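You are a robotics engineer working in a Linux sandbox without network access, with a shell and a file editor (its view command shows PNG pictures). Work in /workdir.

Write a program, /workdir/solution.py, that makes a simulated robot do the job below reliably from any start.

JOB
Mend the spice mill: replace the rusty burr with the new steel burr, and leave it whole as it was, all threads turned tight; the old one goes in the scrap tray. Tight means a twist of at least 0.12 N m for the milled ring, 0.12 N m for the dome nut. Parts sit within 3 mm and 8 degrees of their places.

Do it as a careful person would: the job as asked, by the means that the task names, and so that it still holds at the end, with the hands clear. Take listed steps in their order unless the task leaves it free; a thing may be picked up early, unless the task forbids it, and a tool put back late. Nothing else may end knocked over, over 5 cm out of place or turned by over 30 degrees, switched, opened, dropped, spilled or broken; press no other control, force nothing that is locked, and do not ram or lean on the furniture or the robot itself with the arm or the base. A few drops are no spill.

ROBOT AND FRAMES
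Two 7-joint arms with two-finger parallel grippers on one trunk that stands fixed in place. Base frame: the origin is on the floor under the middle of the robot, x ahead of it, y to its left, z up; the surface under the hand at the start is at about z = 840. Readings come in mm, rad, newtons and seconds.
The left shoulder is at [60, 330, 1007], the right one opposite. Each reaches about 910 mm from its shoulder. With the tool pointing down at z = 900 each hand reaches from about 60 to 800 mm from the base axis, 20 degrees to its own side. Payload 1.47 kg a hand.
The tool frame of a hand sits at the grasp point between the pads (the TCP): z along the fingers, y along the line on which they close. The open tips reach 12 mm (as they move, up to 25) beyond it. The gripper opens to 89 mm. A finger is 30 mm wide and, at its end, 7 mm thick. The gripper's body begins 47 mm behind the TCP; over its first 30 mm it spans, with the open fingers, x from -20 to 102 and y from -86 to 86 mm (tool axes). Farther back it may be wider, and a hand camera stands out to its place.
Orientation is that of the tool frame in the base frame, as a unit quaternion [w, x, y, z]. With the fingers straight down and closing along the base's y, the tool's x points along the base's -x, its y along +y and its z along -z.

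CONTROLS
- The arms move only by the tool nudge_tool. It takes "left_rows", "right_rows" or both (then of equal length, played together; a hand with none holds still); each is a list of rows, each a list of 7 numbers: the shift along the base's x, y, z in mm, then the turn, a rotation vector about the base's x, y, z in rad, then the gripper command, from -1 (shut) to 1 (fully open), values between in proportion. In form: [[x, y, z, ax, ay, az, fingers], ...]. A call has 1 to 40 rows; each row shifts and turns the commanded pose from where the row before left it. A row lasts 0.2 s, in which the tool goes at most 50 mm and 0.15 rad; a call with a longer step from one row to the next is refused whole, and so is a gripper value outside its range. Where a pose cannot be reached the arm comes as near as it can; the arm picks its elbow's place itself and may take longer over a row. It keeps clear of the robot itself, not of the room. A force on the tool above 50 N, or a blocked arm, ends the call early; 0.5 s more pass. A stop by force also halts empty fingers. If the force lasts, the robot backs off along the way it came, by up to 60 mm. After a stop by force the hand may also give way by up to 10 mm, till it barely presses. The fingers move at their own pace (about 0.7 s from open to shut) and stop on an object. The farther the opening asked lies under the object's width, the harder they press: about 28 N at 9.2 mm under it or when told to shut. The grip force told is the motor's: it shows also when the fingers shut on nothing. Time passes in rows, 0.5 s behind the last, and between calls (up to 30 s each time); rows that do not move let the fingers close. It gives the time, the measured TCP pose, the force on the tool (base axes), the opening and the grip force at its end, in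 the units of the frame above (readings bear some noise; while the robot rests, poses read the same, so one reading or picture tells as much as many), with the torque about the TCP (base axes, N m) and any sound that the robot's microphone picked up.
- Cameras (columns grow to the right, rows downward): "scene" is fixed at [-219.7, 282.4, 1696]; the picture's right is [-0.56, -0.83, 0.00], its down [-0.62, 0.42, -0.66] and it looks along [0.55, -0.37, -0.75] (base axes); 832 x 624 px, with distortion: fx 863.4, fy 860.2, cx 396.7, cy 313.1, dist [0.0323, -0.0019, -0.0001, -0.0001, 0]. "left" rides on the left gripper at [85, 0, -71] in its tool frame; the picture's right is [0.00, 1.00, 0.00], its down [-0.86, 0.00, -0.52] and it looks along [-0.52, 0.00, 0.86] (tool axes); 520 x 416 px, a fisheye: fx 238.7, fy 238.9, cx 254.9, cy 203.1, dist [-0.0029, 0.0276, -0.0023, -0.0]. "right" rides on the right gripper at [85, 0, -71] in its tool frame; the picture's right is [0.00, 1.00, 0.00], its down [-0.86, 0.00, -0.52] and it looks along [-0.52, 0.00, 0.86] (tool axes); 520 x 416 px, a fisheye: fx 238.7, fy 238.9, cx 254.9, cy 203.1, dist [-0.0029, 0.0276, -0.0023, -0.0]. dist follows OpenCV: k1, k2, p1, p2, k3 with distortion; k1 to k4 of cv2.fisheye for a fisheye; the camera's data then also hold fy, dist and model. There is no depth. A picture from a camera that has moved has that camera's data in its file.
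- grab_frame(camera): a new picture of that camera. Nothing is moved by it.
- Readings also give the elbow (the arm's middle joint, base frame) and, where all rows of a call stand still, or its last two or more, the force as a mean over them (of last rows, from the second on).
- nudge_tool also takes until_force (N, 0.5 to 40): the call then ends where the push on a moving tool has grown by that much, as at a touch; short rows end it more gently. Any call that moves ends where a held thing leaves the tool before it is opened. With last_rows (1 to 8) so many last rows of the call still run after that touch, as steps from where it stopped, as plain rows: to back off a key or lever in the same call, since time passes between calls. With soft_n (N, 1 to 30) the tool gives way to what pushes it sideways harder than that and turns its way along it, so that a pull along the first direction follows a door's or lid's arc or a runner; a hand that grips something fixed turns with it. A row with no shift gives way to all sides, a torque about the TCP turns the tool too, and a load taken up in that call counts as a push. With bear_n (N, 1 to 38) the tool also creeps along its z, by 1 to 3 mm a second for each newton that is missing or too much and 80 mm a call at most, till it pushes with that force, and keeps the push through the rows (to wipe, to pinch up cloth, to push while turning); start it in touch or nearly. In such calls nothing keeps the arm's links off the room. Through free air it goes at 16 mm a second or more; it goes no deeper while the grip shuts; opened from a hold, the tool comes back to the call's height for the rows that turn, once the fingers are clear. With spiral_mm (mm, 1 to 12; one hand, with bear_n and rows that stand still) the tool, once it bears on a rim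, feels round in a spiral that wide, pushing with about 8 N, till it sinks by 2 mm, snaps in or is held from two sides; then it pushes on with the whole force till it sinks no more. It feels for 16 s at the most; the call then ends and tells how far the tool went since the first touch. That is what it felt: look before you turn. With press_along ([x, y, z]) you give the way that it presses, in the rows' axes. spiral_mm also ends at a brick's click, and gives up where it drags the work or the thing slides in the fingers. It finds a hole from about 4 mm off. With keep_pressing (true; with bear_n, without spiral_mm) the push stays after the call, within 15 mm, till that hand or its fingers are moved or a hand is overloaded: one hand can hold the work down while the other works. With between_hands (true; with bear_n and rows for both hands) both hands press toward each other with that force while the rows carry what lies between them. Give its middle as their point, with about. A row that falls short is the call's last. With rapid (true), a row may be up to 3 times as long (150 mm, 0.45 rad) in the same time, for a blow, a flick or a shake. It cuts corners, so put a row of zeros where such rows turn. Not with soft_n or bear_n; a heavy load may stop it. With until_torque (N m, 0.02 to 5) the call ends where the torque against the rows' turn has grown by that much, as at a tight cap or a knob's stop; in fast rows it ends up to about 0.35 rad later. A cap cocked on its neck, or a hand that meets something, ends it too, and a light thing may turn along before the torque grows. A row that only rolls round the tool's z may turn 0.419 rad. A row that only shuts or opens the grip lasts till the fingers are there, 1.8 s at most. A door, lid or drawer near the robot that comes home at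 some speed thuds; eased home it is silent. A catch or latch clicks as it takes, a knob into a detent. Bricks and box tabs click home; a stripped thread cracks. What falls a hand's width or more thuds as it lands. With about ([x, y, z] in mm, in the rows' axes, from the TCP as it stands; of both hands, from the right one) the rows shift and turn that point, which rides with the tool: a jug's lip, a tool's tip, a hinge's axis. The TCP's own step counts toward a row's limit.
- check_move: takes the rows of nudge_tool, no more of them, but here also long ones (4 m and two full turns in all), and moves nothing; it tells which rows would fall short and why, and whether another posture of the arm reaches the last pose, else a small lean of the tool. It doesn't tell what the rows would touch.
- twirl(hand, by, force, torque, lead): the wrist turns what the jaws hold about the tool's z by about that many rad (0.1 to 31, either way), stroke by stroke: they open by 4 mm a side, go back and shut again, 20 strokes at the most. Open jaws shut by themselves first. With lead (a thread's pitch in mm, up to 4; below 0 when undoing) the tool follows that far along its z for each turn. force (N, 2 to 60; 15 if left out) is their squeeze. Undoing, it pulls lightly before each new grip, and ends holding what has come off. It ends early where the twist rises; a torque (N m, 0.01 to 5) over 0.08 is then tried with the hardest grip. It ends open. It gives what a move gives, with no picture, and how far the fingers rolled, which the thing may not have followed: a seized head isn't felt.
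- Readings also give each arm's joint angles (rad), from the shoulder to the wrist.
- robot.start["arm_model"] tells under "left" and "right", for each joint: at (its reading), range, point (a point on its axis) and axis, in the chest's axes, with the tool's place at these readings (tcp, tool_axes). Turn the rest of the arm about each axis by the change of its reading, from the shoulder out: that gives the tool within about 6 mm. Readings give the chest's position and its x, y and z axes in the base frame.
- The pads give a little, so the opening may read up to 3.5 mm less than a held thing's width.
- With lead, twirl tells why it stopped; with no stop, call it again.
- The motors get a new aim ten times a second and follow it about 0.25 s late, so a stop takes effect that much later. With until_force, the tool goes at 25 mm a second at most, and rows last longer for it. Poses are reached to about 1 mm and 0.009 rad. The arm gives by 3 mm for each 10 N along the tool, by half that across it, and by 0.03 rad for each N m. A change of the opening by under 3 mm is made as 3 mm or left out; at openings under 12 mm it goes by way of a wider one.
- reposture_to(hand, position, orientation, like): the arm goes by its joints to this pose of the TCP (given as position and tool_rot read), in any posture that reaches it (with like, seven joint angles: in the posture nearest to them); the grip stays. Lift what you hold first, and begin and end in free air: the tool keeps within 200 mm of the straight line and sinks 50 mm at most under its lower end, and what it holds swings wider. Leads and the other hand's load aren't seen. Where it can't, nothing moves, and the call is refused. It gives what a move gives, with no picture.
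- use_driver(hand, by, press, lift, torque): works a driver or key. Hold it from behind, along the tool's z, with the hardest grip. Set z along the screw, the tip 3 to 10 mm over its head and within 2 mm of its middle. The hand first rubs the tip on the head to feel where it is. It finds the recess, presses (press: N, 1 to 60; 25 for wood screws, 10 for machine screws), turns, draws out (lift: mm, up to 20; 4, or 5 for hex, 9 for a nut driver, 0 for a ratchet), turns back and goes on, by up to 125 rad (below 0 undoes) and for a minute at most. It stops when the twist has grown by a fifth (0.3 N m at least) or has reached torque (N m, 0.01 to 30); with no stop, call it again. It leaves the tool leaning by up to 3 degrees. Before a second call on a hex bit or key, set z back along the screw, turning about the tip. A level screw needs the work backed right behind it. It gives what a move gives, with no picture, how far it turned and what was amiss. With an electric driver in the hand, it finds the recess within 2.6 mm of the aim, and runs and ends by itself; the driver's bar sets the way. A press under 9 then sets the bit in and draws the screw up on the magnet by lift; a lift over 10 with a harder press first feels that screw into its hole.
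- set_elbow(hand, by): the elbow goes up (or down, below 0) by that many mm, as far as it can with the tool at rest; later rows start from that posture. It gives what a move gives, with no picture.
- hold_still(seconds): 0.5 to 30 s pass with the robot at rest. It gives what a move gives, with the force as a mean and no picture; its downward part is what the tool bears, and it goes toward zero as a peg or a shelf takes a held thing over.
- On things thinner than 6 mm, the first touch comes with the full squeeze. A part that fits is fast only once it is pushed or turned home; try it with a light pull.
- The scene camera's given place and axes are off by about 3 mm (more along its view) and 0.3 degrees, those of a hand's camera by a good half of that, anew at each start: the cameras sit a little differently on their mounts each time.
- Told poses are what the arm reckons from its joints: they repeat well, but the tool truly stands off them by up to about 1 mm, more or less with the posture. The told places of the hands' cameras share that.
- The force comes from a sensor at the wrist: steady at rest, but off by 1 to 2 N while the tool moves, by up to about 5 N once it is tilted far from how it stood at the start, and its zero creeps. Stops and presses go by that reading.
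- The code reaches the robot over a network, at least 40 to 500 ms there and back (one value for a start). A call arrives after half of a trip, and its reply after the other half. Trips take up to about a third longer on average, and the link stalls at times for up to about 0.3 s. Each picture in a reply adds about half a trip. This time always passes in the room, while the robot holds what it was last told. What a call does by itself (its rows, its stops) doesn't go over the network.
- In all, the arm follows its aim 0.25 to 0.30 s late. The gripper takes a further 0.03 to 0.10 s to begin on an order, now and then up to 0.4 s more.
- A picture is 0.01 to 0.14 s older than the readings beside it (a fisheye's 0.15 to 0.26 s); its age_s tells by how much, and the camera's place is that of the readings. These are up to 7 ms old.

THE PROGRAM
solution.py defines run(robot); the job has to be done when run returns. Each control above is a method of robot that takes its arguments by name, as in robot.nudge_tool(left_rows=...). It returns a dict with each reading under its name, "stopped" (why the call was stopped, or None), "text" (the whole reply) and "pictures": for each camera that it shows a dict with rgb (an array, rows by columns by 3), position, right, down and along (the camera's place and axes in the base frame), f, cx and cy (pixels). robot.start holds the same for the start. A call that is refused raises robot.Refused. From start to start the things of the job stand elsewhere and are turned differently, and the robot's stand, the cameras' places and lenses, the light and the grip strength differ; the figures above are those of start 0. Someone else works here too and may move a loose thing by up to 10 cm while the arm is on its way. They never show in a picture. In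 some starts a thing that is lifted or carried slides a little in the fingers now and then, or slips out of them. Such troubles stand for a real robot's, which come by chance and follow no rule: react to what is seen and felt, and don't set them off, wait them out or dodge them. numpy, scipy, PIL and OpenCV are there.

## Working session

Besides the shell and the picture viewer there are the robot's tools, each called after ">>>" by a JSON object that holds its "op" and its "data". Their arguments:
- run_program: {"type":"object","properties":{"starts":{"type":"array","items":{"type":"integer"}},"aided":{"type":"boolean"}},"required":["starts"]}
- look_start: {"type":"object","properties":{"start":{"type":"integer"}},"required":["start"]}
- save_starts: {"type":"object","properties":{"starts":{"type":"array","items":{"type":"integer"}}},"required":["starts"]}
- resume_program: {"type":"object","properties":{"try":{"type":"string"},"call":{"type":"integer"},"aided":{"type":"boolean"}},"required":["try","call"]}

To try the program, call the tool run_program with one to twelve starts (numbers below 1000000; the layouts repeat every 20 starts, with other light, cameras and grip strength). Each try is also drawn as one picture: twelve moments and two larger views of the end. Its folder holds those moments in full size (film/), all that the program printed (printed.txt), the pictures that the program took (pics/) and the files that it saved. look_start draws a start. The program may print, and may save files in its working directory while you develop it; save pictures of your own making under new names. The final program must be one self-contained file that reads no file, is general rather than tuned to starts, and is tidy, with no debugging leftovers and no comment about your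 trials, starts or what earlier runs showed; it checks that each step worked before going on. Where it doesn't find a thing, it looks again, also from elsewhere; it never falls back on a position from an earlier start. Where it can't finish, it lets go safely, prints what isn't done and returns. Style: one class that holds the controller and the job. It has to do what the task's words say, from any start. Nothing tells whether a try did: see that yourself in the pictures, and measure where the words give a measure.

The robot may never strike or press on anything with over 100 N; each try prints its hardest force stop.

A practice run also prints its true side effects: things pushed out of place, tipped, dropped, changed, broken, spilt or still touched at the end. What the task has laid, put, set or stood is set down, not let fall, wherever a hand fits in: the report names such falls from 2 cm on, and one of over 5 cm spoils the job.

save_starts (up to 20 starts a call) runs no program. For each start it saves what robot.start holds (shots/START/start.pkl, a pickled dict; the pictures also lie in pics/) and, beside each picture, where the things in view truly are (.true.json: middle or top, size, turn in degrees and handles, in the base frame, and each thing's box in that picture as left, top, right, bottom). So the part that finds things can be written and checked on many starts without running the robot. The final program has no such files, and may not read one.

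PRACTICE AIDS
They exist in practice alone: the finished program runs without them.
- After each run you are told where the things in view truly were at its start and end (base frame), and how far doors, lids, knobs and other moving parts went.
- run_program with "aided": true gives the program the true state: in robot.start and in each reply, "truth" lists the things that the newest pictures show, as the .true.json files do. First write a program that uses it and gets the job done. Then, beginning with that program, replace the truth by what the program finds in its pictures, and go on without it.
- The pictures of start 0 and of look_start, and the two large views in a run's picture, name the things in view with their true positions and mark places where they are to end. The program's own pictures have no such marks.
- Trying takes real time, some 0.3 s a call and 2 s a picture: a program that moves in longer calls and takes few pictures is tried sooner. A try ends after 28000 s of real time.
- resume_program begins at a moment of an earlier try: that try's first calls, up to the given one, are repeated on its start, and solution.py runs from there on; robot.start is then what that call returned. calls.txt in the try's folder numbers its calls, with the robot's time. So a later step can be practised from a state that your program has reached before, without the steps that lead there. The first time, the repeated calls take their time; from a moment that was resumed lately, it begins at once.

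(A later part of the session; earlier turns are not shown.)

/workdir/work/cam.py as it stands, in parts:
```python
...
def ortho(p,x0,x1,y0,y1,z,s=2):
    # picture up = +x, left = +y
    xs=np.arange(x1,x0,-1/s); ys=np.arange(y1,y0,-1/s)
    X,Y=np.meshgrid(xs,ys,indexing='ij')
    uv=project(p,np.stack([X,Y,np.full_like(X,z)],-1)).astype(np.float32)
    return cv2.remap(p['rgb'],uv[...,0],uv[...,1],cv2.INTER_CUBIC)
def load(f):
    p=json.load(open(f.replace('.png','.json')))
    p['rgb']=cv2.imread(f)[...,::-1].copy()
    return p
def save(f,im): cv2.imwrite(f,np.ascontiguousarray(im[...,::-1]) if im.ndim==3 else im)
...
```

>>> {"op": "run_program", "data": {"starts": [0,2,3,4,6,8,9,10,16,17,18,21], "aided": true}}

```text
start 0: the program ran to its end; ended at 818 s after 403 calls; force stops 0; side effects: none; picture: runs/017_start0/film.png
truly, at the start (base frame, mm): new steel burr middle [228.0, 27.0, 854.0], turned -30.0 degrees; brass spacer middle [370.0, -30.0, 950.0], turned -90.0 degrees; mill hopper middle [370.0, -30.0, 943.0], turned -90.0 degrees; mill crank middle [370.0, -63.0, 1002.0], turned -90.0 degrees; milled ring middle [370.0, -30.0, 981.0], turned -90.0 degrees; dome nut middle [370.0, -30.0, 1007.0], turned -90.0 degrees; rusty burr middle [370.0, -30.0, 924.0], turned -90.0 degrees; scrap top [279.0, 125.0, 844.0], turned -9.0 degrees; spice mill base middle [370.0, -30.0, 923.0], turned -90.0 degrees; spice mill leaflet middle [313.0, -304.0, 840.0], turned -91.0 degrees; scrap tray middle [279.0, 125.0, 851.0], turned -9.0 degrees; walnut middle [602.0, 102.0, 857.0], turned -166.0 degrees; walnut middle [630.0, 153.0, 857.0], turned 86.0 degrees; nut bowl middle [630.0, 120.0, 859.0], turned 90.0 degrees
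truly, at the end (base frame, mm): new steel burr middle [370.0, -30.0, 924.0], turned -57.0 degrees; brass spacer middle [370.0, -30.0, 950.0], turned -89.0 degrees; mill hopper middle [370.0, -30.0, 943.0], turned -90.0 degrees; mill crank middle [370.0, -62.0, 1002.0], turned -91.0 degrees; milled ring middle [370.0, -30.0, 981.0], turned 5.0 degrees; dome nut middle [370.0, -30.0, 1007.0], turned 4.0 degrees; rusty burr middle [279.0, 125.0, 858.0], turned -90.0 degrees; scrap top [279.0, 125.0, 844.0], turned -9.0 degrees; spice mill base middle [370.0, -30.0, 923.0], turned -90.0 degrees; scrap tray middle [279.0, 125.0, 851.0], turned -9.0 degrees; walnut middle [602.0, 102.0, 857.0], turned -166.0 degrees; spice mill leaflet middle [313.0, -304.0, 840.0], turned -91.0 degrees; nut bowl middle [630.0, 120.0, 859.0], turned 90.0 degrees; walnut middle [645.0, 111.0, 859.0], turned -31.0 degrees; walnut middle [630.0, 153.0, 857.0], turned 86.0 degrees
SLID 75 above dome nut [-0.8 -0.2 -3. ] tilt 0
SLID 154 above milled ring [-0.3  0.9 -2.6] tilt 0
END 817.9 crank [370, -62] y-91 t0 z986 gf 28.6

start 2: the program ran to its end; ended at 865 s after 410 calls; force stops 0; side effects: none; picture: runs/017_start2/film.png
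truly, at the start (base frame, mm): new steel burr middle [226.0, -33.0, 854.0], turned -95.0 degrees; brass spacer middle [370.0, -80.0, 950.0], turned -90.0 degrees; mill hopper middle [370.0, -80.0, 943.0], turned -90.0 degrees; mill crank middle [370.0, -112.0, 1002.0], turned -90.0 degrees; milled ring middle [370.0, -80.0, 981.0], turned -90.0 degrees; dome nut middle [370.0, -80.0, 1007.0], turned -90.0 degrees; rusty burr middle [370.0, -80.0, 924.0], turned -90.0 degrees; scrap top [278.0, 96.0, 844.0], turned 148.0 degrees; spice mill base middle [370.0, -80.0, 923.0], turned -90.0 degrees; scrap tray middle [278.0, 96.0, 851.0], turned 148.0 degrees; walnut middle [602.0, 52.0, 857.0], turned -166.0 degrees; spice mill leaflet middle [320.0, -375.0, 840.0], turned -90.0 degrees; walnut middle [630.0, 104.0, 857.0], turned 86.0 degrees; nut bowl middle [630.0, 70.0, 859.0], turned 90.0 degrees
truly, at the end (base frame, mm): new steel burr middle [371.0, -80.0, 924.0], turned -122.0 degrees; brass spacer middle [371.0, -80.0, 950.0], turned -79.0 degrees; mill hopper middle [370.0, -80.0, 943.0], turned -89.0 degrees; mill crank middle [370.0, -112.0, 1002.0], turned -91.0 degrees; milled ring middle [370.0, -80.0, 981.0], turned -9.0 degrees; dome nut middle [370.0, -80.0, 1007.0], turned -18.0 degrees; rusty burr middle [277.0, 97.0, 858.0], turned -90.0 degrees; scrap top [278.0, 96.0, 844.0], turned 148.0 degrees; spice mill base middle [370.0, -80.0, 923.0], turned -90.0 degrees; scrap tray middle [278.0, 96.0, 851.0], turned 148.0 degrees; walnut middle [602.0, 52.0, 857.0], turned -166.0 degrees; spice mill leaflet middle [320.0, -375.0, 840.0], turned -90.0 degrees; nut bowl middle [630.0, 70.0, 859.0], turned 90.0 degrees; walnut middle [645.0, 62.0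, 859.0], turned -31.0 degrees; walnut middle [630.0, 104.0, 857.0], turned 86.0 degrees
SLID 75 above dome nut [-0.1 -0.1 -3.1] tilt 0
SLID 170 above mill hopper [ 0.7 -0.  -6.2] tilt 0
SPIRAL 230 new steel burr -0.8
SPIRAL 273 mill hopper 8.9
SPIRAL 275 mill hopper -0.4
END 864.9 crank [370, -112] y-91 t0 z986 gf 28.8

start 3: the program ran to its end; ended at 753 s after 402 calls; force stops 0; side effects: none; picture: runs/017_start3/film.png
truly, at the start (base frame, mm): new steel burr middle [338.0, 125.0, 854.0], turned -87.0 degrees; brass spacer middle [420.0, 20.0, 950.0], turned -90.0 degrees; mill hopper middle [420.0, 20.0, 943.0], turned -90.0 degrees; mill crank middle [420.0, -12.0, 1002.0], turned -90.0 degrees; milled ring middle [420.0, 20.0, 981.0], turned -90.0 degrees; dome nut middle [420.0, 20.0, 1007.0], turned -90.0 degrees; rusty burr middle [420.0, 20.0, 924.0], turned -90.0 degrees; scrap top [470.0, 190.0, 844.0], turned -90.0 degrees; scrap tray middle [470.0, 190.0, 851.0], turned -90.0 degrees; spice mill base middle [420.0, 20.0, 923.0], turned -90.0 degrees; spice mill leaflet middle [370.0, -275.0, 840.0], turned -90.0 degrees; walnut middle [652.0, 152.0, 857.0], turned -166.0 degrees
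truly, at the end (base frame, mm): new steel burr middle [420.0, 20.0, 924.0], turned -85.0 degrees; brass spacer middle [420.0, 20.0, 950.0], turned -90.0 degrees; mill hopper middle [420.0, 20.0, 943.0], turned -90.0 degrees; mill crank middle [420.0, -12.0, 1002.0], turned -91.0 degrees; milled ring middle [420.0, 20.0, 981.0], turned 12.0 degrees; dome nut middle [420.0, 20.0, 1007.0], turned 7.0 degrees; rusty burr middle [469.0, 190.0, 858.0], turned -90.0 degrees; scrap top [470.0, 190.0, 844.0], turned -90.0 degrees; spice mill base middle [420.0, 20.0, 923.0], turned -90.0 degrees; scrap tray middle [470.0, 190.0, 851.0], turned -90.0 degrees; walnut middle [652.0, 152.0, 857.0], turned -166.0 degrees; spice mill leaflet middle [370.0, -275.0, 840.0], turned -90.0 degrees; nut bowl middle [680.0, 170.0, 859.0], turned 90.0 degrees; walnut middle [695.0, 162.0, 859.0], turned -31.0 degrees; walnut middle [680.0, 204.0, 857.0], turned 86.0 degrees
SLID 76 above dome nut [-0.6  0.6 -3.6] tilt 0
SPIRAL 342 mill crank -0.2
END 752.7 crank [420, -12] y-91 t0 z986 gf 28.8

start 4: the program ran to its end; ended at 840 s after 404 calls; force stops 0; side effects: none; picture: runs/017_start4/film.png
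truly, at the start (base frame, mm): new steel burr middle [252.0, 54.0, 854.0], turned 156.0 degrees; brass spacer middle [370.0, -80.0, 950.0], turned -90.0 degrees; mill hopper middle [370.0, -80.0, 943.0], turned -90.0 degrees; mill crank middle [370.0, -112.0, 1002.0], turned -90.0 degrees; milled ring middle [370.0, -80.0, 981.0], turned -90.0 degrees; dome nut middle [370.0, -80.0, 1007.0], turned -90.0 degrees; rusty burr middle [370.0, -80.0, 924.0], turned -90.0 degrees; scrap top [391.0, 91.0, 844.0], turned -107.0 degrees; scrap tray middle [391.0, 91.0, 851.0], turned -107.0 degrees; spice mill base middle [370.0, -80.0, 923.0], turned -90.0 degrees; spice mill leaflet middle [320.0, -375.0, 840.0], turned -90.0 degrees; walnut middle [602.0, 52.0, 857.0], turned -166.0 degrees; walnut middle [630.0, 104.0, 857.0], turned 86.0 degrees; nut bowl middle [630.0, 70.0, 859.0], turned 90.0 degrees; walnut middle [645.0, 62.0, 859.0], turned -31.0 degrees; orange half middle [600.0, 335.0, 871.0], turned 90.0 degrees
truly, at the end (base frame, mm): new steel burr middle [370.0, -80.0, 924.0], turned 156.0 degrees; brass spacer middle [370.0, -80.0, 950.0], turned -91.0 degrees; mill hopper middle [370.0, -80.0, 943.0], turned -90.0 degrees; mill crank middle [371.0, -112.0, 1002.0], turned -89.0 degrees; milled ring middle [370.0, -80.0, 981.0], turned -11.0 degrees; dome nut middle [370.0, -80.0, 1007.0], turned -10.0 degrees; rusty burr middle [391.0, 92.0, 858.0], turned -90.0 degrees; scrap top [391.0, 91.0, 844.0], turned -107.0 degrees; spice mill base middle [370.0, -80.0, 923.0], turned -90.0 degrees; scrap tray middle [391.0, 91.0, 851.0], turned -107.0 degrees; walnut middle [602.0, 52.0, 857.0], turned -166.0 degrees; spice mill leaflet middle [320.0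, -375.0, 840.0], turned -90.0 degrees; nut bowl middle [630.0, 70.0, 859.0], turned 90.0 degrees; walnut middle [645.0, 62.0, 859.0], turned -31.0 degrees; walnut middle [630.0, 104.0, 857.0], turned 86.0 degrees
SLID 75 above dome nut [-0.2 -1.3 -3.2] tilt 2
SLID 156 above milled ring [-0.5 -0.8 -2.2] tilt 0
END 839.9 crank [371, -112] y-89 t0 z986 gf 28.7

start 6: the program ran to its end; ended at 758 s after 403 calls; force stops 0; side effects: none; picture: runs/017_start6/film.png
truly, at the start (base frame, mm): new steel burr middle [240.0, 48.0, 854.0], turned -150.0 degrees; brass spacer middle [370.0, -30.0, 950.0], turned -90.0 degrees; mill hopper middle [370.0, -30.0, 943.0], turned -90.0 degrees; mill crank middle [370.0, -62.0, 1002.0], turned -90.0 degrees; milled ring middle [370.0, -30.0, 981.0], turned -90.0 degrees; dome nut middle [370.0, -30.0, 1007.0], turned -90.0 degrees; rusty burr middle [370.0, -30.0, 924.0], turned -90.0 degrees; scrap top [346.0, 125.0, 844.0], turned 87.0 degrees; spice mill base middle [370.0, -30.0, 923.0], turned -90.0 degrees; scrap tray middle [346.0, 125.0, 851.0], turned 87.0 degrees; spice mill leaflet middle [320.0, -325.0, 840.0], turned -90.0 degrees
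truly, at the end (base frame, mm): new steel burr middle [370.0, -30.0, 924.0], turned -149.0 degrees; brass spacer middle [370.0, -29.0, 950.0], turned -83.0 degrees; mill hopper middle [370.0, -30.0, 943.0], turned -90.0 degrees; mill crank middle [369.0, -62.0, 1002.0], turned -92.0 degrees; milled ring middle [370.0, -30.0, 981.0], turned 5.0 degrees; dome nut middle [370.0, -30.0, 1007.0], turned 4.0 degrees; rusty burr middle [346.0, 124.0, 858.0], turned -90.0 degrees; scrap top [346.0, 125.0, 844.0], turned 87.0 degrees; spice mill base middle [370.0, -30.0, 923.0], turned -90.0 degrees; scrap tray middle [346.0, 125.0, 851.0], turned 87.0 degrees; walnut middle [602.0, 102.0, 857.0], turned -166.0 degrees; spice mill leaflet middle [320.0, -325.0, 840.0], turned -90.0 degrees; nut bowl middle [630.0, 120.0, 859.0], turned 90.0 degrees; walnut middle [645.0, 112.0, 859.0], turned -31.0 degrees; walnut middle [630.0, 154.0, 857.0], turned 86.0 degrees
SLID 76 above dome nut [ 0.5 -0.5 -4.3] tilt 3
SLID 153 above milled ring [ 0.  -0.5 -2.6] tilt 0
SPIRAL 343 mill crank -0.3
END 758.2 crank [369, -62] y-92 t0 z986 gf 28.8

start 8: the program ran to its end; ended at 811 s after 414 calls; force stops 0; side effects: none; picture: runs/017_start8/film.png
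truly, at the start (base frame, mm): new steel burr middle [521.0, 126.0, 854.0], turned 156.0 degrees; brass spacer middle [470.0, 20.0, 950.0], turned -90.0 degrees; mill hopper middle [470.0, 20.0, 943.0], turned -90.0 degrees; mill crank middle [470.0, -13.0, 1002.0], turned -90.0 degrees; milled ring middle [470.0, 20.0, 981.0], turned -90.0 degrees; dome nut middle [470.0, 20.0, 1007.0], turned -90.0 degrees; rusty burr middle [470.0, 20.0, 924.0], turned -90.0 degrees; scrap top [442.0, 227.0, 844.0], turned 30.0 degrees; spice mill base middle [470.0, 20.0, 923.0], turned -90.0 degrees; spice mill leaflet middle [415.0, -268.0, 840.0], turned -91.0 degrees; scrap tray middle [442.0, 227.0, 851.0], turned 30.0 degrees
truly, at the end (base frame, mm): new steel burr middle [470.0, 20.0, 924.0], turned 156.0 degrees; brass spacer middle [470.0, 20.0, 950.0], turned -102.0 degrees; mill hopper middle [469.0, 20.0, 943.0], turned -90.0 degrees; mill crank middle [472.0, -12.0, 1002.0], turned -88.0 degrees; milled ring middle [470.0, 20.0, 981.0], turned -83.0 degrees; dome nut middle [470.0, 20.0, 1007.0], turned -29.0 degrees; rusty burr middle [442.0, 227.0, 858.0], turned -90.0 degrees; scrap top [442.0, 227.0, 844.0], turned 30.0 degrees; spice mill base middle [470.0, 20.0, 923.0], turned -90.0 degrees; scrap tray middle [442.0, 227.0, 851.0], turned 30.0 degrees; walnut middle [702.0, 152.0, 857.0], turned -166.0 degrees; nut bowl middle [730.0, 170.0, 859.0], turned 90.0 degrees; walnut middle [745.0, 161.0, 859.0], turned -31.0 degrees; spice mill leaflet middle [415.0, -268.0, 840.0], turned -91.0 degrees; walnut middle [730.0, 203.0, 857.0], turned 86.0 degrees
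SLID 74 above dome nut [-0.1 -0.5 -3.7] tilt 0
SLID 152 above milled ring [-0.1  0.2 -2.6] tilt 0
SLID 266 over mill hopper [-0.1  0.1 -5.1] tilt 0
SPIRAL 270 mill hopper 4.6
SPIRAL 272 mill hopper 4.3
SPIRAL 274 mill hopper 3.1
SPIRAL 351 mill crank -0.5
END 811.3 crank [472, -12] y-88 t0 z986 gf 29.0

start 9: the program ran to its end; ended at 821 s after 398 calls; force stops 0; side effects: none; picture: runs/017_start9/film.png
truly, at the start (base frame, mm): new steel burr middle [306.0, 70.0, 854.0], turned 19.0 degrees; brass spacer middle [420.0, -130.0, 950.0], turned -90.0 degrees; mill hopper middle [420.0, -130.0, 943.0], turned -90.0 degrees; mill crank middle [420.0, -162.0, 1002.0], turned -90.0 degrees; milled ring middle [420.0, -130.0, 981.0], turned -90.0 degrees; dome nut middle [420.0, -130.0, 1007.0], turned -90.0 degrees; rusty burr middle [420.0, -130.0, 924.0], turned -90.0 degrees; scrap top [470.0, 40.0, 844.0], turned -90.0 degrees; spice mill base middle [420.0, -130.0, 923.0], turned -90.0 degrees; spice mill leaflet middle [366.0, -410.0, 840.0], turned -90.0 degrees; scrap tray middle [470.0, 40.0, 851.0], turned -90.0 degrees
truly, at the end (base frame, mm): new steel burr middle [420.0, -130.0, 924.0], turned 19.0 degrees; brass spacer middle [420.0, -130.0, 950.0], turned -90.0 degrees; mill hopper middle [420.0, -130.0, 943.0], turned -90.0 degrees; mill crank middle [421.0, -162.0, 1002.0], turned -89.0 degrees; milled ring middle [420.0, -130.0, 981.0], turned -60.0 degrees; dome nut middle [420.0, -130.0, 1007.0], turned -59.0 degrees; rusty burr middle [470.0, 40.0, 858.0], turned -90.0 degrees; scrap top [470.0, 40.0, 844.0], turned -90.0 degrees; spice mill base middle [420.0, -130.0, 923.0], turned -90.0 degrees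; scrap tray middle [470.0, 40.0, 851.0], turned -90.0 degrees; walnut middle [652.0, 2.0, 857.0], turned -166.0 degrees; spice mill leaflet middle [366.0, -410.0, 840.0], turned -90.0 degrees; nut bowl middle [680.0, 20.0, 859.0], turned 90.0 degrees; walnut middle [695.0, 12.0, 859.0], turned -31.0 degrees; walnut middle [680.0, 54.0, 857.0], turned 86.0 degrees
SLID 76 above dome nut [-0.5  1.  -3.5] tilt 2
END 821.0 crank [421, -162] y-89 t0 z986 gf 28.8

start 10: the program ran to its end; ended at 508 s after 284 calls; force stops 0; side effects: sm hopper is still touched; picture: runs/017_start10/film.png
truly, at the start (base frame, mm): new steel burr middle [331.0, 52.0, 854.0], turned 102.0 degrees; brass spacer middle [420.0, -80.0, 950.0], turned -90.0 degrees; mill hopper middle [420.0, -80.0, 943.0], turned -90.0 degrees; mill crank middle [420.0, -112.0, 1002.0], turned -90.0 degrees; milled ring middle [420.0, -80.0, 981.0], turned -90.0 degrees; dome nut middle [420.0, -80.0, 1007.0], turned -90.0 degrees; rusty burr middle [420.0, -80.0, 924.0], turned -90.0 degrees; scrap top [470.0, 90.0, 844.0], turned -90.0 degrees; spice mill base middle [420.0, -80.0, 923.0], turned -90.0 degrees; scrap tray middle [470.0, 90.0, 851.0], turned -90.0 degrees; spice mill leaflet middle [370.0, -375.0, 840.0], turned -90.0 degrees
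truly, at the end (base frame, mm): new steel burr middle [420.0, -80.0, 924.0], turned 103.0 degrees; brass spacer middle [420.0, -80.0, 950.0], turned -90.0 degrees; mill hopper middle [421.0, -80.0, 943.0], turned -90.0 degrees; mill crank middle [291.0, 168.0, 856.0], turned -89.0 degrees; milled ring middle [420.0, 220.0, 845.0], turned 151.0 degrees; dome nut middle [361.0, 152.0, 850.0], turned 172.0 degrees; rusty burr middle [471.0, 91.0, 858.0], turned -90.0 degrees; scrap top [470.0, 90.0, 844.0], turned -90.0 degrees; spice mill base middle [420.0, -79.0, 923.0], turned -90.0 degrees; scrap tray middle [470.0, 90.0, 851.0], turned -90.0 degrees; walnut middle [652.0, 52.0, 857.0], turned -166.0 degrees; nut bowl middle [680.0, 70.0, 859.0], turned 90.0 degrees; walnut middle [695.0, 62.0, 859.0], turned -31.0 degrees; spice mill leaflet middle [370.0, -375.0, 840.0], turned -90.0 degrees; walnut middle [680.0, 104.0, 857.0], turned 86.0 degrees; dry crust middle [796.0, -165.0, 855.0], turned -58.0 degrees
SLID 76 above dome nut [-0.3  0.5 -2.9] tilt 0
SLID 153 above milled ring [-0.8  1.  -2.2] tilt 0
SLID 269 over mill hopper [-0.3 -0.3 -7.5] tilt 0
SPIRAL 274 mill hopper 6.9
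SPIRAL 276 mill hopper 6.2
SPIRAL 278 mill hopper 6.0
SPIRAL 280 mill hopper 5.6
SPIRAL 282 mill hopper 5.3
SPIRAL 284 mill hopper 4.9
FAILED 284 508.3 RuntimeError('the mill hopper does not go on')

start 16: the program ran to its end; ended at 160 s after 81 calls; force stops 0; side effects: none; picture: runs/017_start16/film.png
truly, at the start (base frame, mm): new steel burr middle [389.0, -198.0, 855.0], turned -144.0 degrees; brass spacer middle [370.0, -80.0, 950.0], turned -90.0 degrees; mill hopper middle [370.0, -80.0, 943.0], turned -90.0 degrees; mill crank middle [370.0, -112.0, 1002.0], turned -90.0 degrees; milled ring middle [370.0, -80.0, 981.0], turned -90.0 degrees; dome nut middle [370.0, -80.0, 1007.0], turned -90.0 degrees; rusty burr middle [370.0, -80.0, 924.0], turned -90.0 degrees; scrap top [420.0, 90.0, 844.0], turned -90.0 degrees; spice mill base middle [370.0, -80.0, 923.0], turned -90.0 degrees; scrap tray middle [420.0, 90.0, 851.0], turned -90.0 degrees; spice mill leaflet middle [320.0, -375.0, 840.0], turned -90.0 degrees; walnut middle [602.0, 52.0, 857.0], turned -166.0 degrees
truly, at the end (base frame, mm): new steel burr middle [389.0, -198.0, 855.0], turned -144.0 degrees; brass spacer middle [370.0, -80.0, 950.0], turned -90.0 degrees; mill hopper middle [370.0, -80.0, 943.0], turned -90.0 degrees; mill crank middle [370.0, -113.0, 1001.0], turned -89.0 degrees; milled ring middle [370.0, -80.0, 981.0], turned -90.0 degrees; dome nut middle [281.0, 80.0, 849.0], turned 135.0 degrees; rusty burr middle [370.0, -80.0, 924.0], turned -90.0 degrees; scrap top [420.0, 90.0, 844.0], turned -90.0 degrees; scrap tray middle [420.0, 90.0, 851.0], turned -90.0 degrees; spice mill base middle [370.0, -80.0, 923.0], turned -90.0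 degrees; walnut middle [602.0, 52.0, 857.0], turned -166.0 degrees; nut bowl middle [630.0, 70.0, 859.0], turned 90.0 degrees; walnut middle [630.0, 104.0, 857.0], turned 86.0 degrees; walnut middle [645.0, 62.0, 859.0], turned -31.0 degrees; spice mill leaflet middle [320.0, -375.0, 840.0], turned -90.0 degrees; orange half middle [600.0, 335.0, 871.0], turned 90.0 degrees
the dome nut slipped out
  at 150.5 call 74 z 1061.0 nut [288, 103] y175 t69 z836
  then nut [281, 80] y135 t156 z835
FAILED 81 158.9 RuntimeError('toppled nut [281, 80] y135 t156 z835')

start 17: the program ran to its end; ended at 420 s after 241 calls; force stops 0; side effects: sm burr is still touched; picture: runs/017_start17/film.png
truly, at the start (base frame, mm): new steel burr middle [323.0, -187.0, 855.0], turned 69.0 degrees; brass spacer middle [370.0, -80.0, 950.0], turned -90.0 degrees; mill hopper middle [370.0, -80.0, 943.0], turned -90.0 degrees; mill crank middle [370.0, -112.0, 1002.0], turned -90.0 degrees; milled ring middle [370.0, -80.0, 981.0], turned -90.0 degrees; dome nut middle [370.0, -80.0, 1007.0], turned -90.0 degrees; rusty burr middle [370.0, -80.0, 924.0], turned -90.0 degrees; scrap top [390.0, 63.0, 844.0], turned -86.0 degrees; scrap tray middle [390.0, 63.0, 851.0], turned -86.0 degrees; spice mill base middle [370.0, -80.0, 923.0], turned -90.0 degrees; walnut middle [602.0, 52.0, 857.0], turned -166.0 degrees; spice mill leaflet middle [320.0, -375.0, 840.0], turned -90.0 degrees; walnut middle [630.0, 104.0, 857.0], turned 86.0 degrees; nut bowl middle [630.0, 70.0, 859.0], turned 90.0 degrees; walnut middle [645.0, 62.0, 859.0], turned -31.0 degrees
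truly, at the end (base frame, mm): new steel burr middle [323.0, -185.0, 892.0], turned 70.0 degrees; brass spacer middle [250.0, 190.0, 851.0], turned -90.0 degrees; mill hopper middle [400.0, 269.0, 873.0], turned -78.0 degrees; mill crank middle [490.0, 168.0, 856.0], turned -89.0 degrees; milled ring middle [330.0, 180.0, 845.0], turned -163.0 degrees; dome nut middle [269.0, 121.0, 850.0], turned -169.0 degrees; rusty burr middle [389.0, 63.0, 858.0], turned -90.0 degrees; scrap top [390.0, 63.0, 844.0], turned -86.0 degrees; spice mill base middle [370.0, -80.0, 923.0], turned -90.0 degrees; spice mill leaflet middle [320.0, -375.0, 840.0], turned -90.0 degrees; scrap tray middle [390.0, 63.0, 851.0], turned -86.0 degrees; blue rag middle [567.0, -458.0, 841.0], its own corners [[680.0, -547.0, 841.0], [658.0, -351.0, 841.0], [461.0, -372.0, 841.0], [483.0, -568.0, 841.0]], 100% lying open; walnut middle [602.0, 52.0, 857.0], turned -166.0 degrees; nut bowl middle [630.0, 70.0, 859.0], turned 90.0 degrees; walnut middle [645.0, 62.0, 859.0], turned -31.0 degrees; walnut middle [630.0, 104.0, 857.0], turned 86.0 degrees
SLID 75 above dome nut [-0.8  0.3 -4. ] tilt 0
SLID 152 above milled ring [-0.3  1.3 -2.4] tilt 0
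the mill hopper slipped out
  at 314.8 call 170 z 1096.0 hop [409, 204] y-72 t0 z840
  then hop [409, 204] y-72 t0 z840
SLID 185 above mill hopper [-0.4 -1.3 -5.6] tilt 0
FAILED 241 419.4 RuntimeError('the arm did not get to [ 324. -198. 1067.]')

start 18: the program ran to its end; ended at 770 s after 424 calls; force stops 0; side effects: none; picture: runs/017_start18/film.png
truly, at the start (base frame, mm): new steel burr middle [347.0, 45.0, 854.0], turned 140.0 degrees; brass spacer middle [470.0, 20.0, 950.0], turned -90.0 degrees; mill hopper middle [470.0, 20.0, 943.0], turned -90.0 degrees; mill crank middle [470.0, -13.0, 1002.0], turned -90.0 degrees; milled ring middle [470.0, 20.0, 981.0], turned -90.0 degrees; dome nut middle [470.0, 20.0, 1007.0], turned -90.0 degrees; rusty burr middle [470.0, 20.0, 924.0], turned -90.0 degrees; scrap top [446.0, 238.0, 844.0], turned 4.0 degrees; scrap tray middle [446.0, 238.0, 851.0], turned 4.0 degrees; spice mill base middle [470.0, 20.0, 923.0], turned -90.0 degrees; spice mill leaflet middle [420.0, -275.0, 840.0], turned -90.0 degrees
truly, at the end (base frame, mm): new steel burr middle [470.0, 19.0, 924.0], turned 114.0 degrees; brass spacer middle [470.0, 19.0, 950.0], turned -90.0 degrees; mill hopper middle [470.0, 19.0, 943.0], turned -90.0 degrees; mill crank middle [470.0, -13.0, 1002.0], turned -91.0 degrees; milled ring middle [470.0, 19.0, 981.0], turned 51.0 degrees; dome nut middle [470.0, 19.0, 1007.0], turned -4.0 degrees; rusty burr middle [445.0, 237.0, 858.0], turned -90.0 degrees; scrap top [446.0, 238.0, 844.0], turned 4.0 degrees; spice mill base middle [470.0, 19.0, 923.0], turned -90.0 degrees; scrap tray middle [446.0, 238.0, 851.0], turned 4.0 degrees; walnut middle [702.0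, 152.0, 857.0], turned -166.0 degrees; nut bowl middle [730.0, 170.0, 859.0], turned 90.0 degrees; walnut middle [745.0, 161.0, 859.0], turned -31.0 degrees; spice mill leaflet middle [420.0, -275.0, 840.0], turned -90.0 degrees; walnut middle [730.0, 203.0, 857.0], turned 86.0 degrees
SLID 77 above dome nut [-0.3 -0.9 -4.8] tilt 0
SLID 160 above milled ring [ 0.8 -0.6 -3.5] tilt 0
SPIRAL 258 brass spacer -1.2
SPIRAL 279 mill hopper -1.0
SPIRAL 356 mill crank -0.9
SLID 375 over dome nut [ 0.9 -2.8  0.1] tilt 0
END 770.1 crank [470, -13] y-91 t0 z986 gf 22.9

start 21: the program ran to its end; ended at 851 s after 420 calls; force stops 0; side effects: none; picture: runs/017_start21/film.png
truly, at the start (base frame, mm): new steel burr middle [313.0, -75.0, 854.0], turned -176.0 degrees; brass spacer middle [370.0, -180.0, 950.0], turned -90.0 degrees; mill hopper middle [370.0, -180.0, 943.0], turned -90.0 degrees; mill crank middle [370.0, -213.0, 1002.0], turned -90.0 degrees; milled ring middle [370.0, -180.0, 981.0], turned -90.0 degrees; dome nut middle [370.0, -180.0, 1007.0], turned -90.0 degrees; rusty burr middle [370.0, -180.0, 924.0], turned -90.0 degrees; scrap top [326.0, 55.0, 844.0], turned 42.0 degrees; spice mill base middle [370.0, -180.0, 923.0], turned -90.0 degrees; scrap tray middle [326.0, 55.0, 851.0], turned 42.0 degrees; spice mill leaflet middle [320.0, -470.0, 840.0], turned -89.0 degrees
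truly, at the end (base frame, mm): new steel burr middle [369.0, -180.0, 924.0], turned -175.0 degrees; brass spacer middle [370.0, -180.0, 950.0], turned -90.0 degrees; mill hopper middle [370.0, -180.0, 943.0], turned -90.0 degrees; mill crank middle [370.0, -212.0, 1002.0], turned -90.0 degrees; milled ring middle [370.0, -180.0, 981.0], turned 152.0 degrees; dome nut middle [370.0, -180.0, 1007.0], turned 152.0 degrees; rusty burr middle [326.0, 55.0, 858.0], turned -90.0 degrees; scrap top [326.0, 55.0, 844.0], turned 42.0 degrees; spice mill base middle [370.0, -180.0, 923.0], turned -90.0 degrees; scrap tray middle [326.0, 55.0, 851.0], turned 42.0 degrees; walnut middle [602.0, -48.0, 857.0], turned -166.0 degrees; spice mill leaflet middle [320.0, -470.0, 840.0], turned -89.0 degrees; nut bowl middle [630.0, -30.0, 859.0], turned 90.0 degrees; walnut middle [645.0, -39.0, 859.0], turned -31.0 degrees; walnut middle [630.0, 3.0, 857.0], turned 86.0 degrees
SLID 80 above dome nut [-1.2 -1.2 -4.4] tilt 0
SPIRAL 258 brass spacer -0.6
END 850.7 crank [370, -212] y-90 t0 z986 gf 21.8
```

```bash
cd /workdir; echo 16; grep -v "PIC" runs/017_start16/log.txt | awk '$1>=60 && $1<=76' | cut -c1-170; echo 17; awk '($1>=165 && $1<=171) || ($1>=232 && $1<=242)' runs/017_start17/log.txt | cut -c1-330; echo 18;  awk '/look nut/{n++} n==2' runs/017_start18/log.txt | head -24 | cut -c1-150; for s in 18 21 0; do grep "tighten" runs/017_start$s/log.txt | awk '{printf "%s:%s ",$1,$13}'; echo; done
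```

```text
16
60 118.2 stroke<unscrew p 369.8 -79.8 1031.8 F -2.6 -1.7 0.1 tz -0.01 w 21.2 q 0.61 2.17 
61 119.8 on_thread<unscrew p 369.8 -79.9 1031.8 F -0.0 -4.4 -4.9 tz -0.02 w 21.2 q 0.61 2.18 
62 120.8 on_thread<unscrew p 369.8 -79.9 1031.8 F -1.0 -2.9 -0.5 tz -0.02 w 21.2 q 0.61 2.18 
63 125.0 regrip<unscrew p 370.4 -79.4 1032.3 F -0.0 -0.4 -0.0 tz 0.0 w 32.5 q 0.38 -2.18 
64 126.5 shut_on<regrip p 370.7 -79.6 1032.6 F 0.6 -0.6 -0.0 tz -0.01 w 21.2 q 0.38 -2.17 
65 129.9 stroke<unscrew p 369.9 -80.1 1033.1 F -2.4 -1.8 -0.1 tz -0.01 w 21.2 q 0.61 2.16 
66 131.6 on_thread<unscrew p 369.9 -80.1 1033.1 F -0.3 -4.0 -3.5 tz -0.01 w 21.2 q 0.61 2.16 
67 132.6 on_thread<unscrew p 369.9 -80.1 1033.1 F -0.8 -3.0 -0.4 tz 0.0 w 21.2 q 0.61 2.16 
68 136.9 regrip<unscrew p 370.3 -79.3 1033.6 F 0.1 -0.0 -0.1 tz 0.0 w 32.5 q 0.38 -2.17 
69 138.3 shut_on<regrip p 370.3 -79.4 1033.6 F 0.0 -0.2 -0.1 tz -0.02 w 21.2 q 0.38 -2.17 
70 141.7 stroke<unscrew p 370.5 -79.3 1034.1 F -0.4 -0.3 0.1 tz 0.0 w 21.2 q 0.61 2.18 
71 143.4 on_thread<unscrew p 370.2 -79.3 1037.1 F -0.0 -0.0 -0.4 tz 0.0 w 21.2 q 0.61 2.18 
72 144.4 take<carry p 370.1 -79.2 1038.9 F -0.2 0.1 -0.6 tz 0.0 w 21.2 q 0.61 2.18 
73 145.5 travel<set_down p 370.3 -79.1 1060.2 F 0.1 -0.3 -0.5 tz 0.0 w 21.2 q 0.61 2.18 
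74 150.5 travel<set_down p 290.8 120.8 1060.6 F 0.1 -0.2 -0.1 tz 0.01 w 0.0 q 0.83 -0.8 heard: thud | stopped in row 21: the held thing left the tool
75 152.8 after_slip<carry p 291.0 120.7 1060.7 F -0.1 -0.4 -0.0 tz 0.0 w 0.0 q 0.83 -0.79 
76 153.8 after_slip<carry p 290.8 120.8 1100.0 F 0.2 -0.2 -0.3 tz 0.0 w 0.0 q 0.82 -0.8 
17
165 303.4 centre<take p 369.9 -79.7 1006.7 F 0.5 -0.1 0.0 tz 0.0 w 33.9 q 0.93 -0.65 
166 305.1 take<carry p 369.9 -80.1 986.6 F 0.3 0.5 0.1 tz 0.01 w 33.9 q 0.93 -0.65 
167 306.6 shut_on<take p 370.1 -80.1 986.8 F 0.6 0.3 0.2 tz 0.03 w 19.8 q 0.93 -0.65 
168 311.4 take<carry p 370.0 -79.8 1089.3 F 0.4 0.1 -2.4 tz 0.0 w 19.8 q 0.91 -0.65 
169 312.3 travel<set_down p 370.1 -79.9 1095.4 F 1.0 0.5 -3.0 tz -0.01 w 19.8 q 0.91 -0.65 
170 314.8 travel<set_down p 397.6 242.7 1095.5 F 0.5 0.5 0.2 tz 0.0 w 0.0 q 0.75 -1.15 heard: thud | stopped in row 9: the held thing left the tool
171 316.8 after_slip<carry p 397.5 242.4 1095.6 F 0.5 0.3 0.1 tz 0.0 w 0.0 q 0.75 -1.15 
232 405.0 look_at<take p 322.5 -185.7 933.4 F 0.6 0.3 0.2 tz -0.02 w 48.3 q 1.01 -0.44 
233 405.0 PIC left look new steel burr table
234 411.0 take<carry p 322.7 -190.4 920.9 F 0.3 0.2 0.4 tz 0.03 w 32.3 q 1.28 2.64 
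235 412.0 centre<take p 322.3 -190.4 920.0 F 0.2 0.4 -0.1 tz 0.0 w 32.3 q 1.28 2.64 
236 412.9 centre<take p 322.7 -191.5 920.6 F 0.3 0.3 -0.5 tz 0.01 w 32.3 q 1.26 2.64 
237 414.9 take<carry p 322.3 -191.7 885.3 F 0.0 0.2 0.0 tz -0.01 w 32.3 q 1.3 2.66 
238 415.8 centre<take p 322.7 -192.4 886.0 F -0.3 0.3 -0.1 tz -0.02 w 32.3 q 1.3 2.66 
239 417.1 shut_on<take p 323.4 -192.7 887.2 F 0.2 0.1 1.8 tz 0.01 w 17.9 q 1.3 2.66 
240 418.4 take<carry p 323.7 -192.7 906.3 F -0.1 0.4 -1.0 tz -0.01 w 17.9 q 1.28 2.65 
241 419.4 travel<fit p 323.0 -191.5 924.2 F -0.1 0.2 -1.4 tz -0.02 w 17.9 q 1.25 2.65 left hand out of reach, approached as far as the arm can: row 1 (row 1: the arm is stretched; short by 8.0 mm and 0.0 rad)
18
   ## look nut [340, 311] y170 t0 z840 base [470, 20] y-90 t0 z840
366 651.5 take<carry p 340.4 309.4 892.1 F -0.6 -0.6 -0.3 tz -0.01 w 36.0 q 1.21 -0.73 
367 653.1 take<carry p 340.8 308.6 867.1 F -0.6 -0.5 -0.5 tz -0.01 w 36.0 q 1.22 -0.72 
368 653.9 centre<take p 340.7 309.6 867.2 F -0.5 -0.6 -0.2 tz -0.01 w 36.0 q 1.22 -0.72 
369 655.3 shut_on<take p 340.8 309.5 867.2 F -0.3 -0.7 -0.4 tz -0.01 w 21.2 q 1.22 -0.72 
370 656.5 take<carry p 340.8 309.2 887.5 F -0.4 -0.2 -1.0 tz -0.01 w 21.2 q 1.21 -0.73 
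371 658.3 travel<fit p 341.0 308.4 1058.8 F -0.3 -0.9 -1.0 tz -0.02 w 21.2 q 1.28 -0.78 
372 660.8 travel<fit p 470.5 20.2 1057.8 F -0.4 -0.6 -0.8 tz -0.02 w 21.2 q 1.75 -1.15 
373 661.6 travel<fit p 470.1 20.0 1042.7 F -0.6 -0.5 -0.5 tz -0.01 w 21.2 q 1.76 -1.15 
374 664.7 fit<carry p 470.3 20.5 1042.7 F -0.6 -0.3 -0.5 tz -0.01 w 21.2 q 1.77 1.82 
375 666.1 fit<carry p 470.2 20.5 1042.6 F -0.5 -0.5 -0.8 tz -0.02 w 21.2 q 1.77 1.82 
   ## over dome nut 0 nut [471, 18] y1 t0 z1016 foot [ 470.1   20.8 1015.4] axis [469.95  20.5 ]
376 666.1 PIC left slid dome nut
377 668.1 fit<carry p 469.8 20.7 1030.7 F -0.4 -0.4 -0.1 tz -0.02 w 21.2 q 1.78 1.81 stopped in row 7: FORCE
   ## in dome nut -0.5 nut [470, 19] y1 t0 z1004 foot [ 469.7   21.  1003.5] axis [469.95  20.5 ]
378 669.3 screw_on<fit p 469.8 20.7 1030.7 F -0.6 -0.7 2.0 tz -0.01 w 21.2 q 1.78 1.81 
379 674.5 stroke<screw_on p 469.6 19.2 1030.0 F -2.0 -2.5 0.9 tz 0.0 w 21.2 q 1.65 -1.76 
380 675.9 on_thread<screw_on p 469.6 19.2 1030.0 F -0.9 -3.3 -2.9 tz -0.03 w 21.2 q 1.65 -1.76 
381 676.7 on_thread<screw_on p 469.6 19.2 1030.0 F -2.3 -2.7 0.4 tz -0.03 w 21.2 q 1.65 -1.76 
382 677.5 screw_on<fit p 469.6 19.2 1030.0 F -1.7 -3.1 -1.3 tz -0.03 w 21.2 q 1.65 -1.76 
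383 681.3 regrip<screw_on p 470.5 20.1 1030.2 F -0.4 -0.8 -0.4 tz -0.01 w 32.5 q 1.79 1.77 
384 682.5 shut_on<regrip p 470.0 19.9 1030.3 F -1.6 -0.6 -0.2 tz 0.0 w 21.2 q 1.79 1.77 
385 685.5 stroke<screw_on p 469.9 19.9 1029.8 F 0.9 -4.1 -0.4 tz -0.01 w 21.2 q 1.66 -1.77 
386 689.2 regrip<screw_on p 469.8 20.2 1029.6 F -0.6 -0.5 -0.3 tz -0.01 w 32.5 q 1.79 1.77 
335:0.15 336:0.23 410:0.07 411:0.11 412:0.12 413:0.11 414:0.08 415:0.09 416:0.12 417:0.18 418:0.13 419:0.11 
328:0.2 329:0.28 396:-0.01 397:0.0 398:0.01 399:0.01 406:0.07 407:0.05 408:0.08 409:0.1 410:0.1 411:0.11 412:0.06 413:0.09 414:0.12 415:0.14 
326:0.32 397:0.18 398:0.17 
```

```bash
cd /workdir/work; cat > data.py <<'E'
import glob, json, math, numpy as np, cam
def run_pics(d):
    """pictures of a run with truth: list of (tag, picture, truth)"""
    meta = json.load(open(d + '/pics_truth.json'))
    fs = sorted(f for f in glob.glob(d + '/pics/*.png') if not f.split('/')[-1].startswith('000_'))
    fs.sort(key=lambda f: int(f.split('/')[-1].split('_')[0]))
    assert len(fs) == len(meta), (d, len(fs), len(meta))
    return [(m['tag'], f, m['T']) for m, f in zip(meta, fs)]
def place(T, name):
    c, yaw, tilt, fz = T[name]; c = np.array(c[:2], float)
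    if name == 'mill crank': a = math.radians(yaw); c -= 32.5 * np.array([math.cos(a), math.sin(a)])
    return np.r_[c, fz[0]], math.radians(yaw)
E
python3 - <<'E'
import data,cam,glob,numpy as np,cv2
H={'dome nut':12,'milled ring':10,'brass spacer':21.5,'new steel burr':29,'mill crank':12}
rows=[]
for name in H:
    row=[]
    for d in sorted(glob.glob('../runs/017_start*')):
        for tag,f,T in data.run_pics(d):
            if tag=='look '+name+' table':
                p=cam.load(f); c,_=data.place(T,name)
                row.append(cam.ortho(p,c[0]-27,c[0]+27,c[1]-34,c[1]+20,840+H[name],3.5)); break
    while len(row)<10: row.append(row[0]*0)
    rows.append(np.hstack(row[:10]))
cam.save('o.png',np.vstack(rows))
E
```

```text
Traceback (most recent call last):
  File "<stdin>", line 12, in <module>
ValueError: all the input array dimensions except for the concatenation axis must match exactly, but along dimension 0, the array at index 0 has size 189 and the array at index 6 has size 190
```

View /workdir/work/o.png

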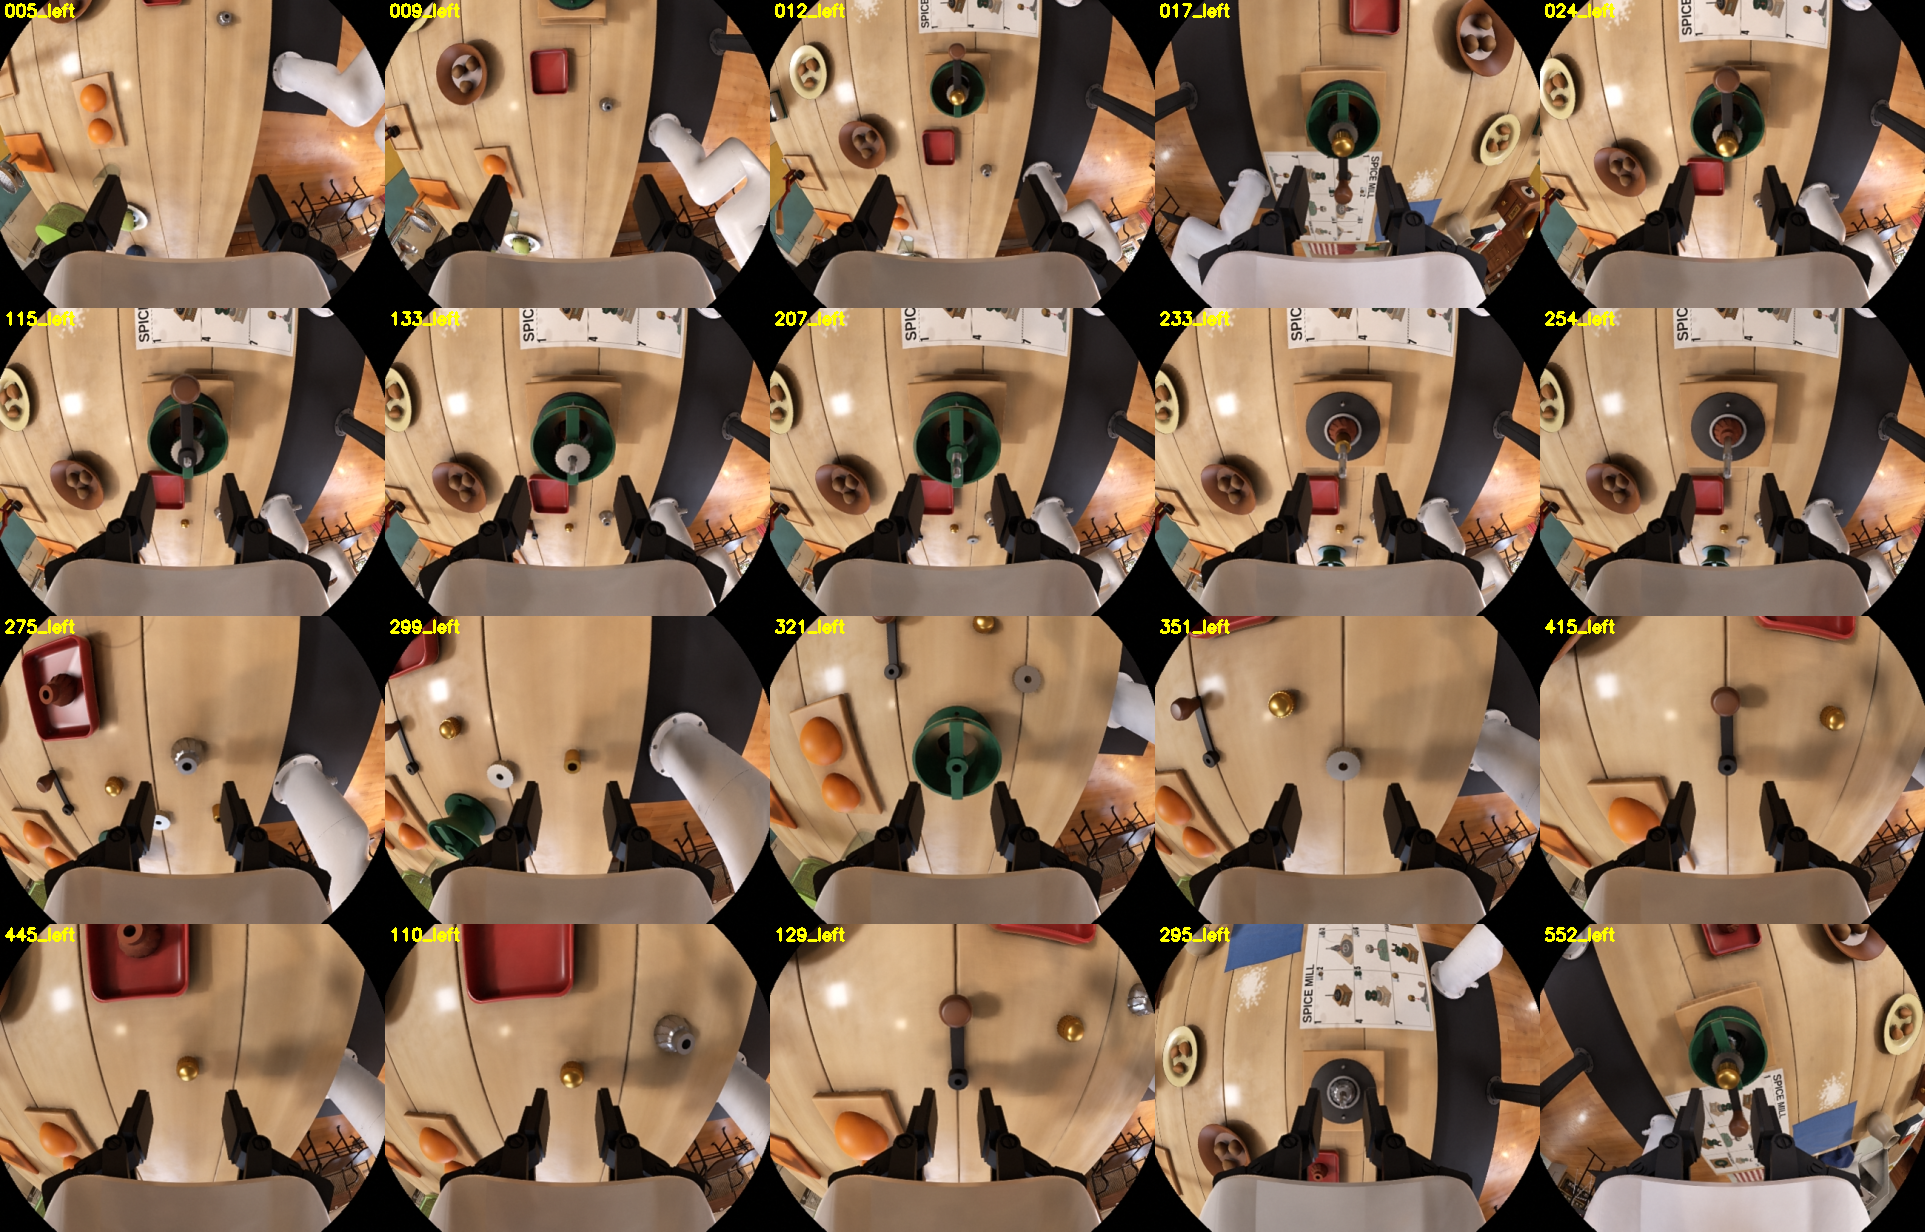

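```bash
cd /workdir/work; python3 - <<'E'
import data,cam,glob,numpy as np,cv2
H={'dome nut':12,'milled ring':10,'brass spacer':21.5,'new steel burr':29,'mill crank':12}
rows=[]
for name in H:
    row=[]
    for d in sorted(glob.glob('../runs/017_start*')):
        for tag,f,T in data.run_pics(d):
            if tag=='look '+name+' table':
                p=cam.load(f); c,_=data.place(T,name)
                row.append(cam.ortho(p,c[0]-27,c[0]+27,c[1]-34,c[1]+20,840+H[name],3.5)[:188,:188]); break
    while len(row)<10: row.append(row[0]*0)
    rows.append(np.hstack(row[:10]))
cam.save('o.png',np.vstack(rows))
E
```

```text
(no output)
```

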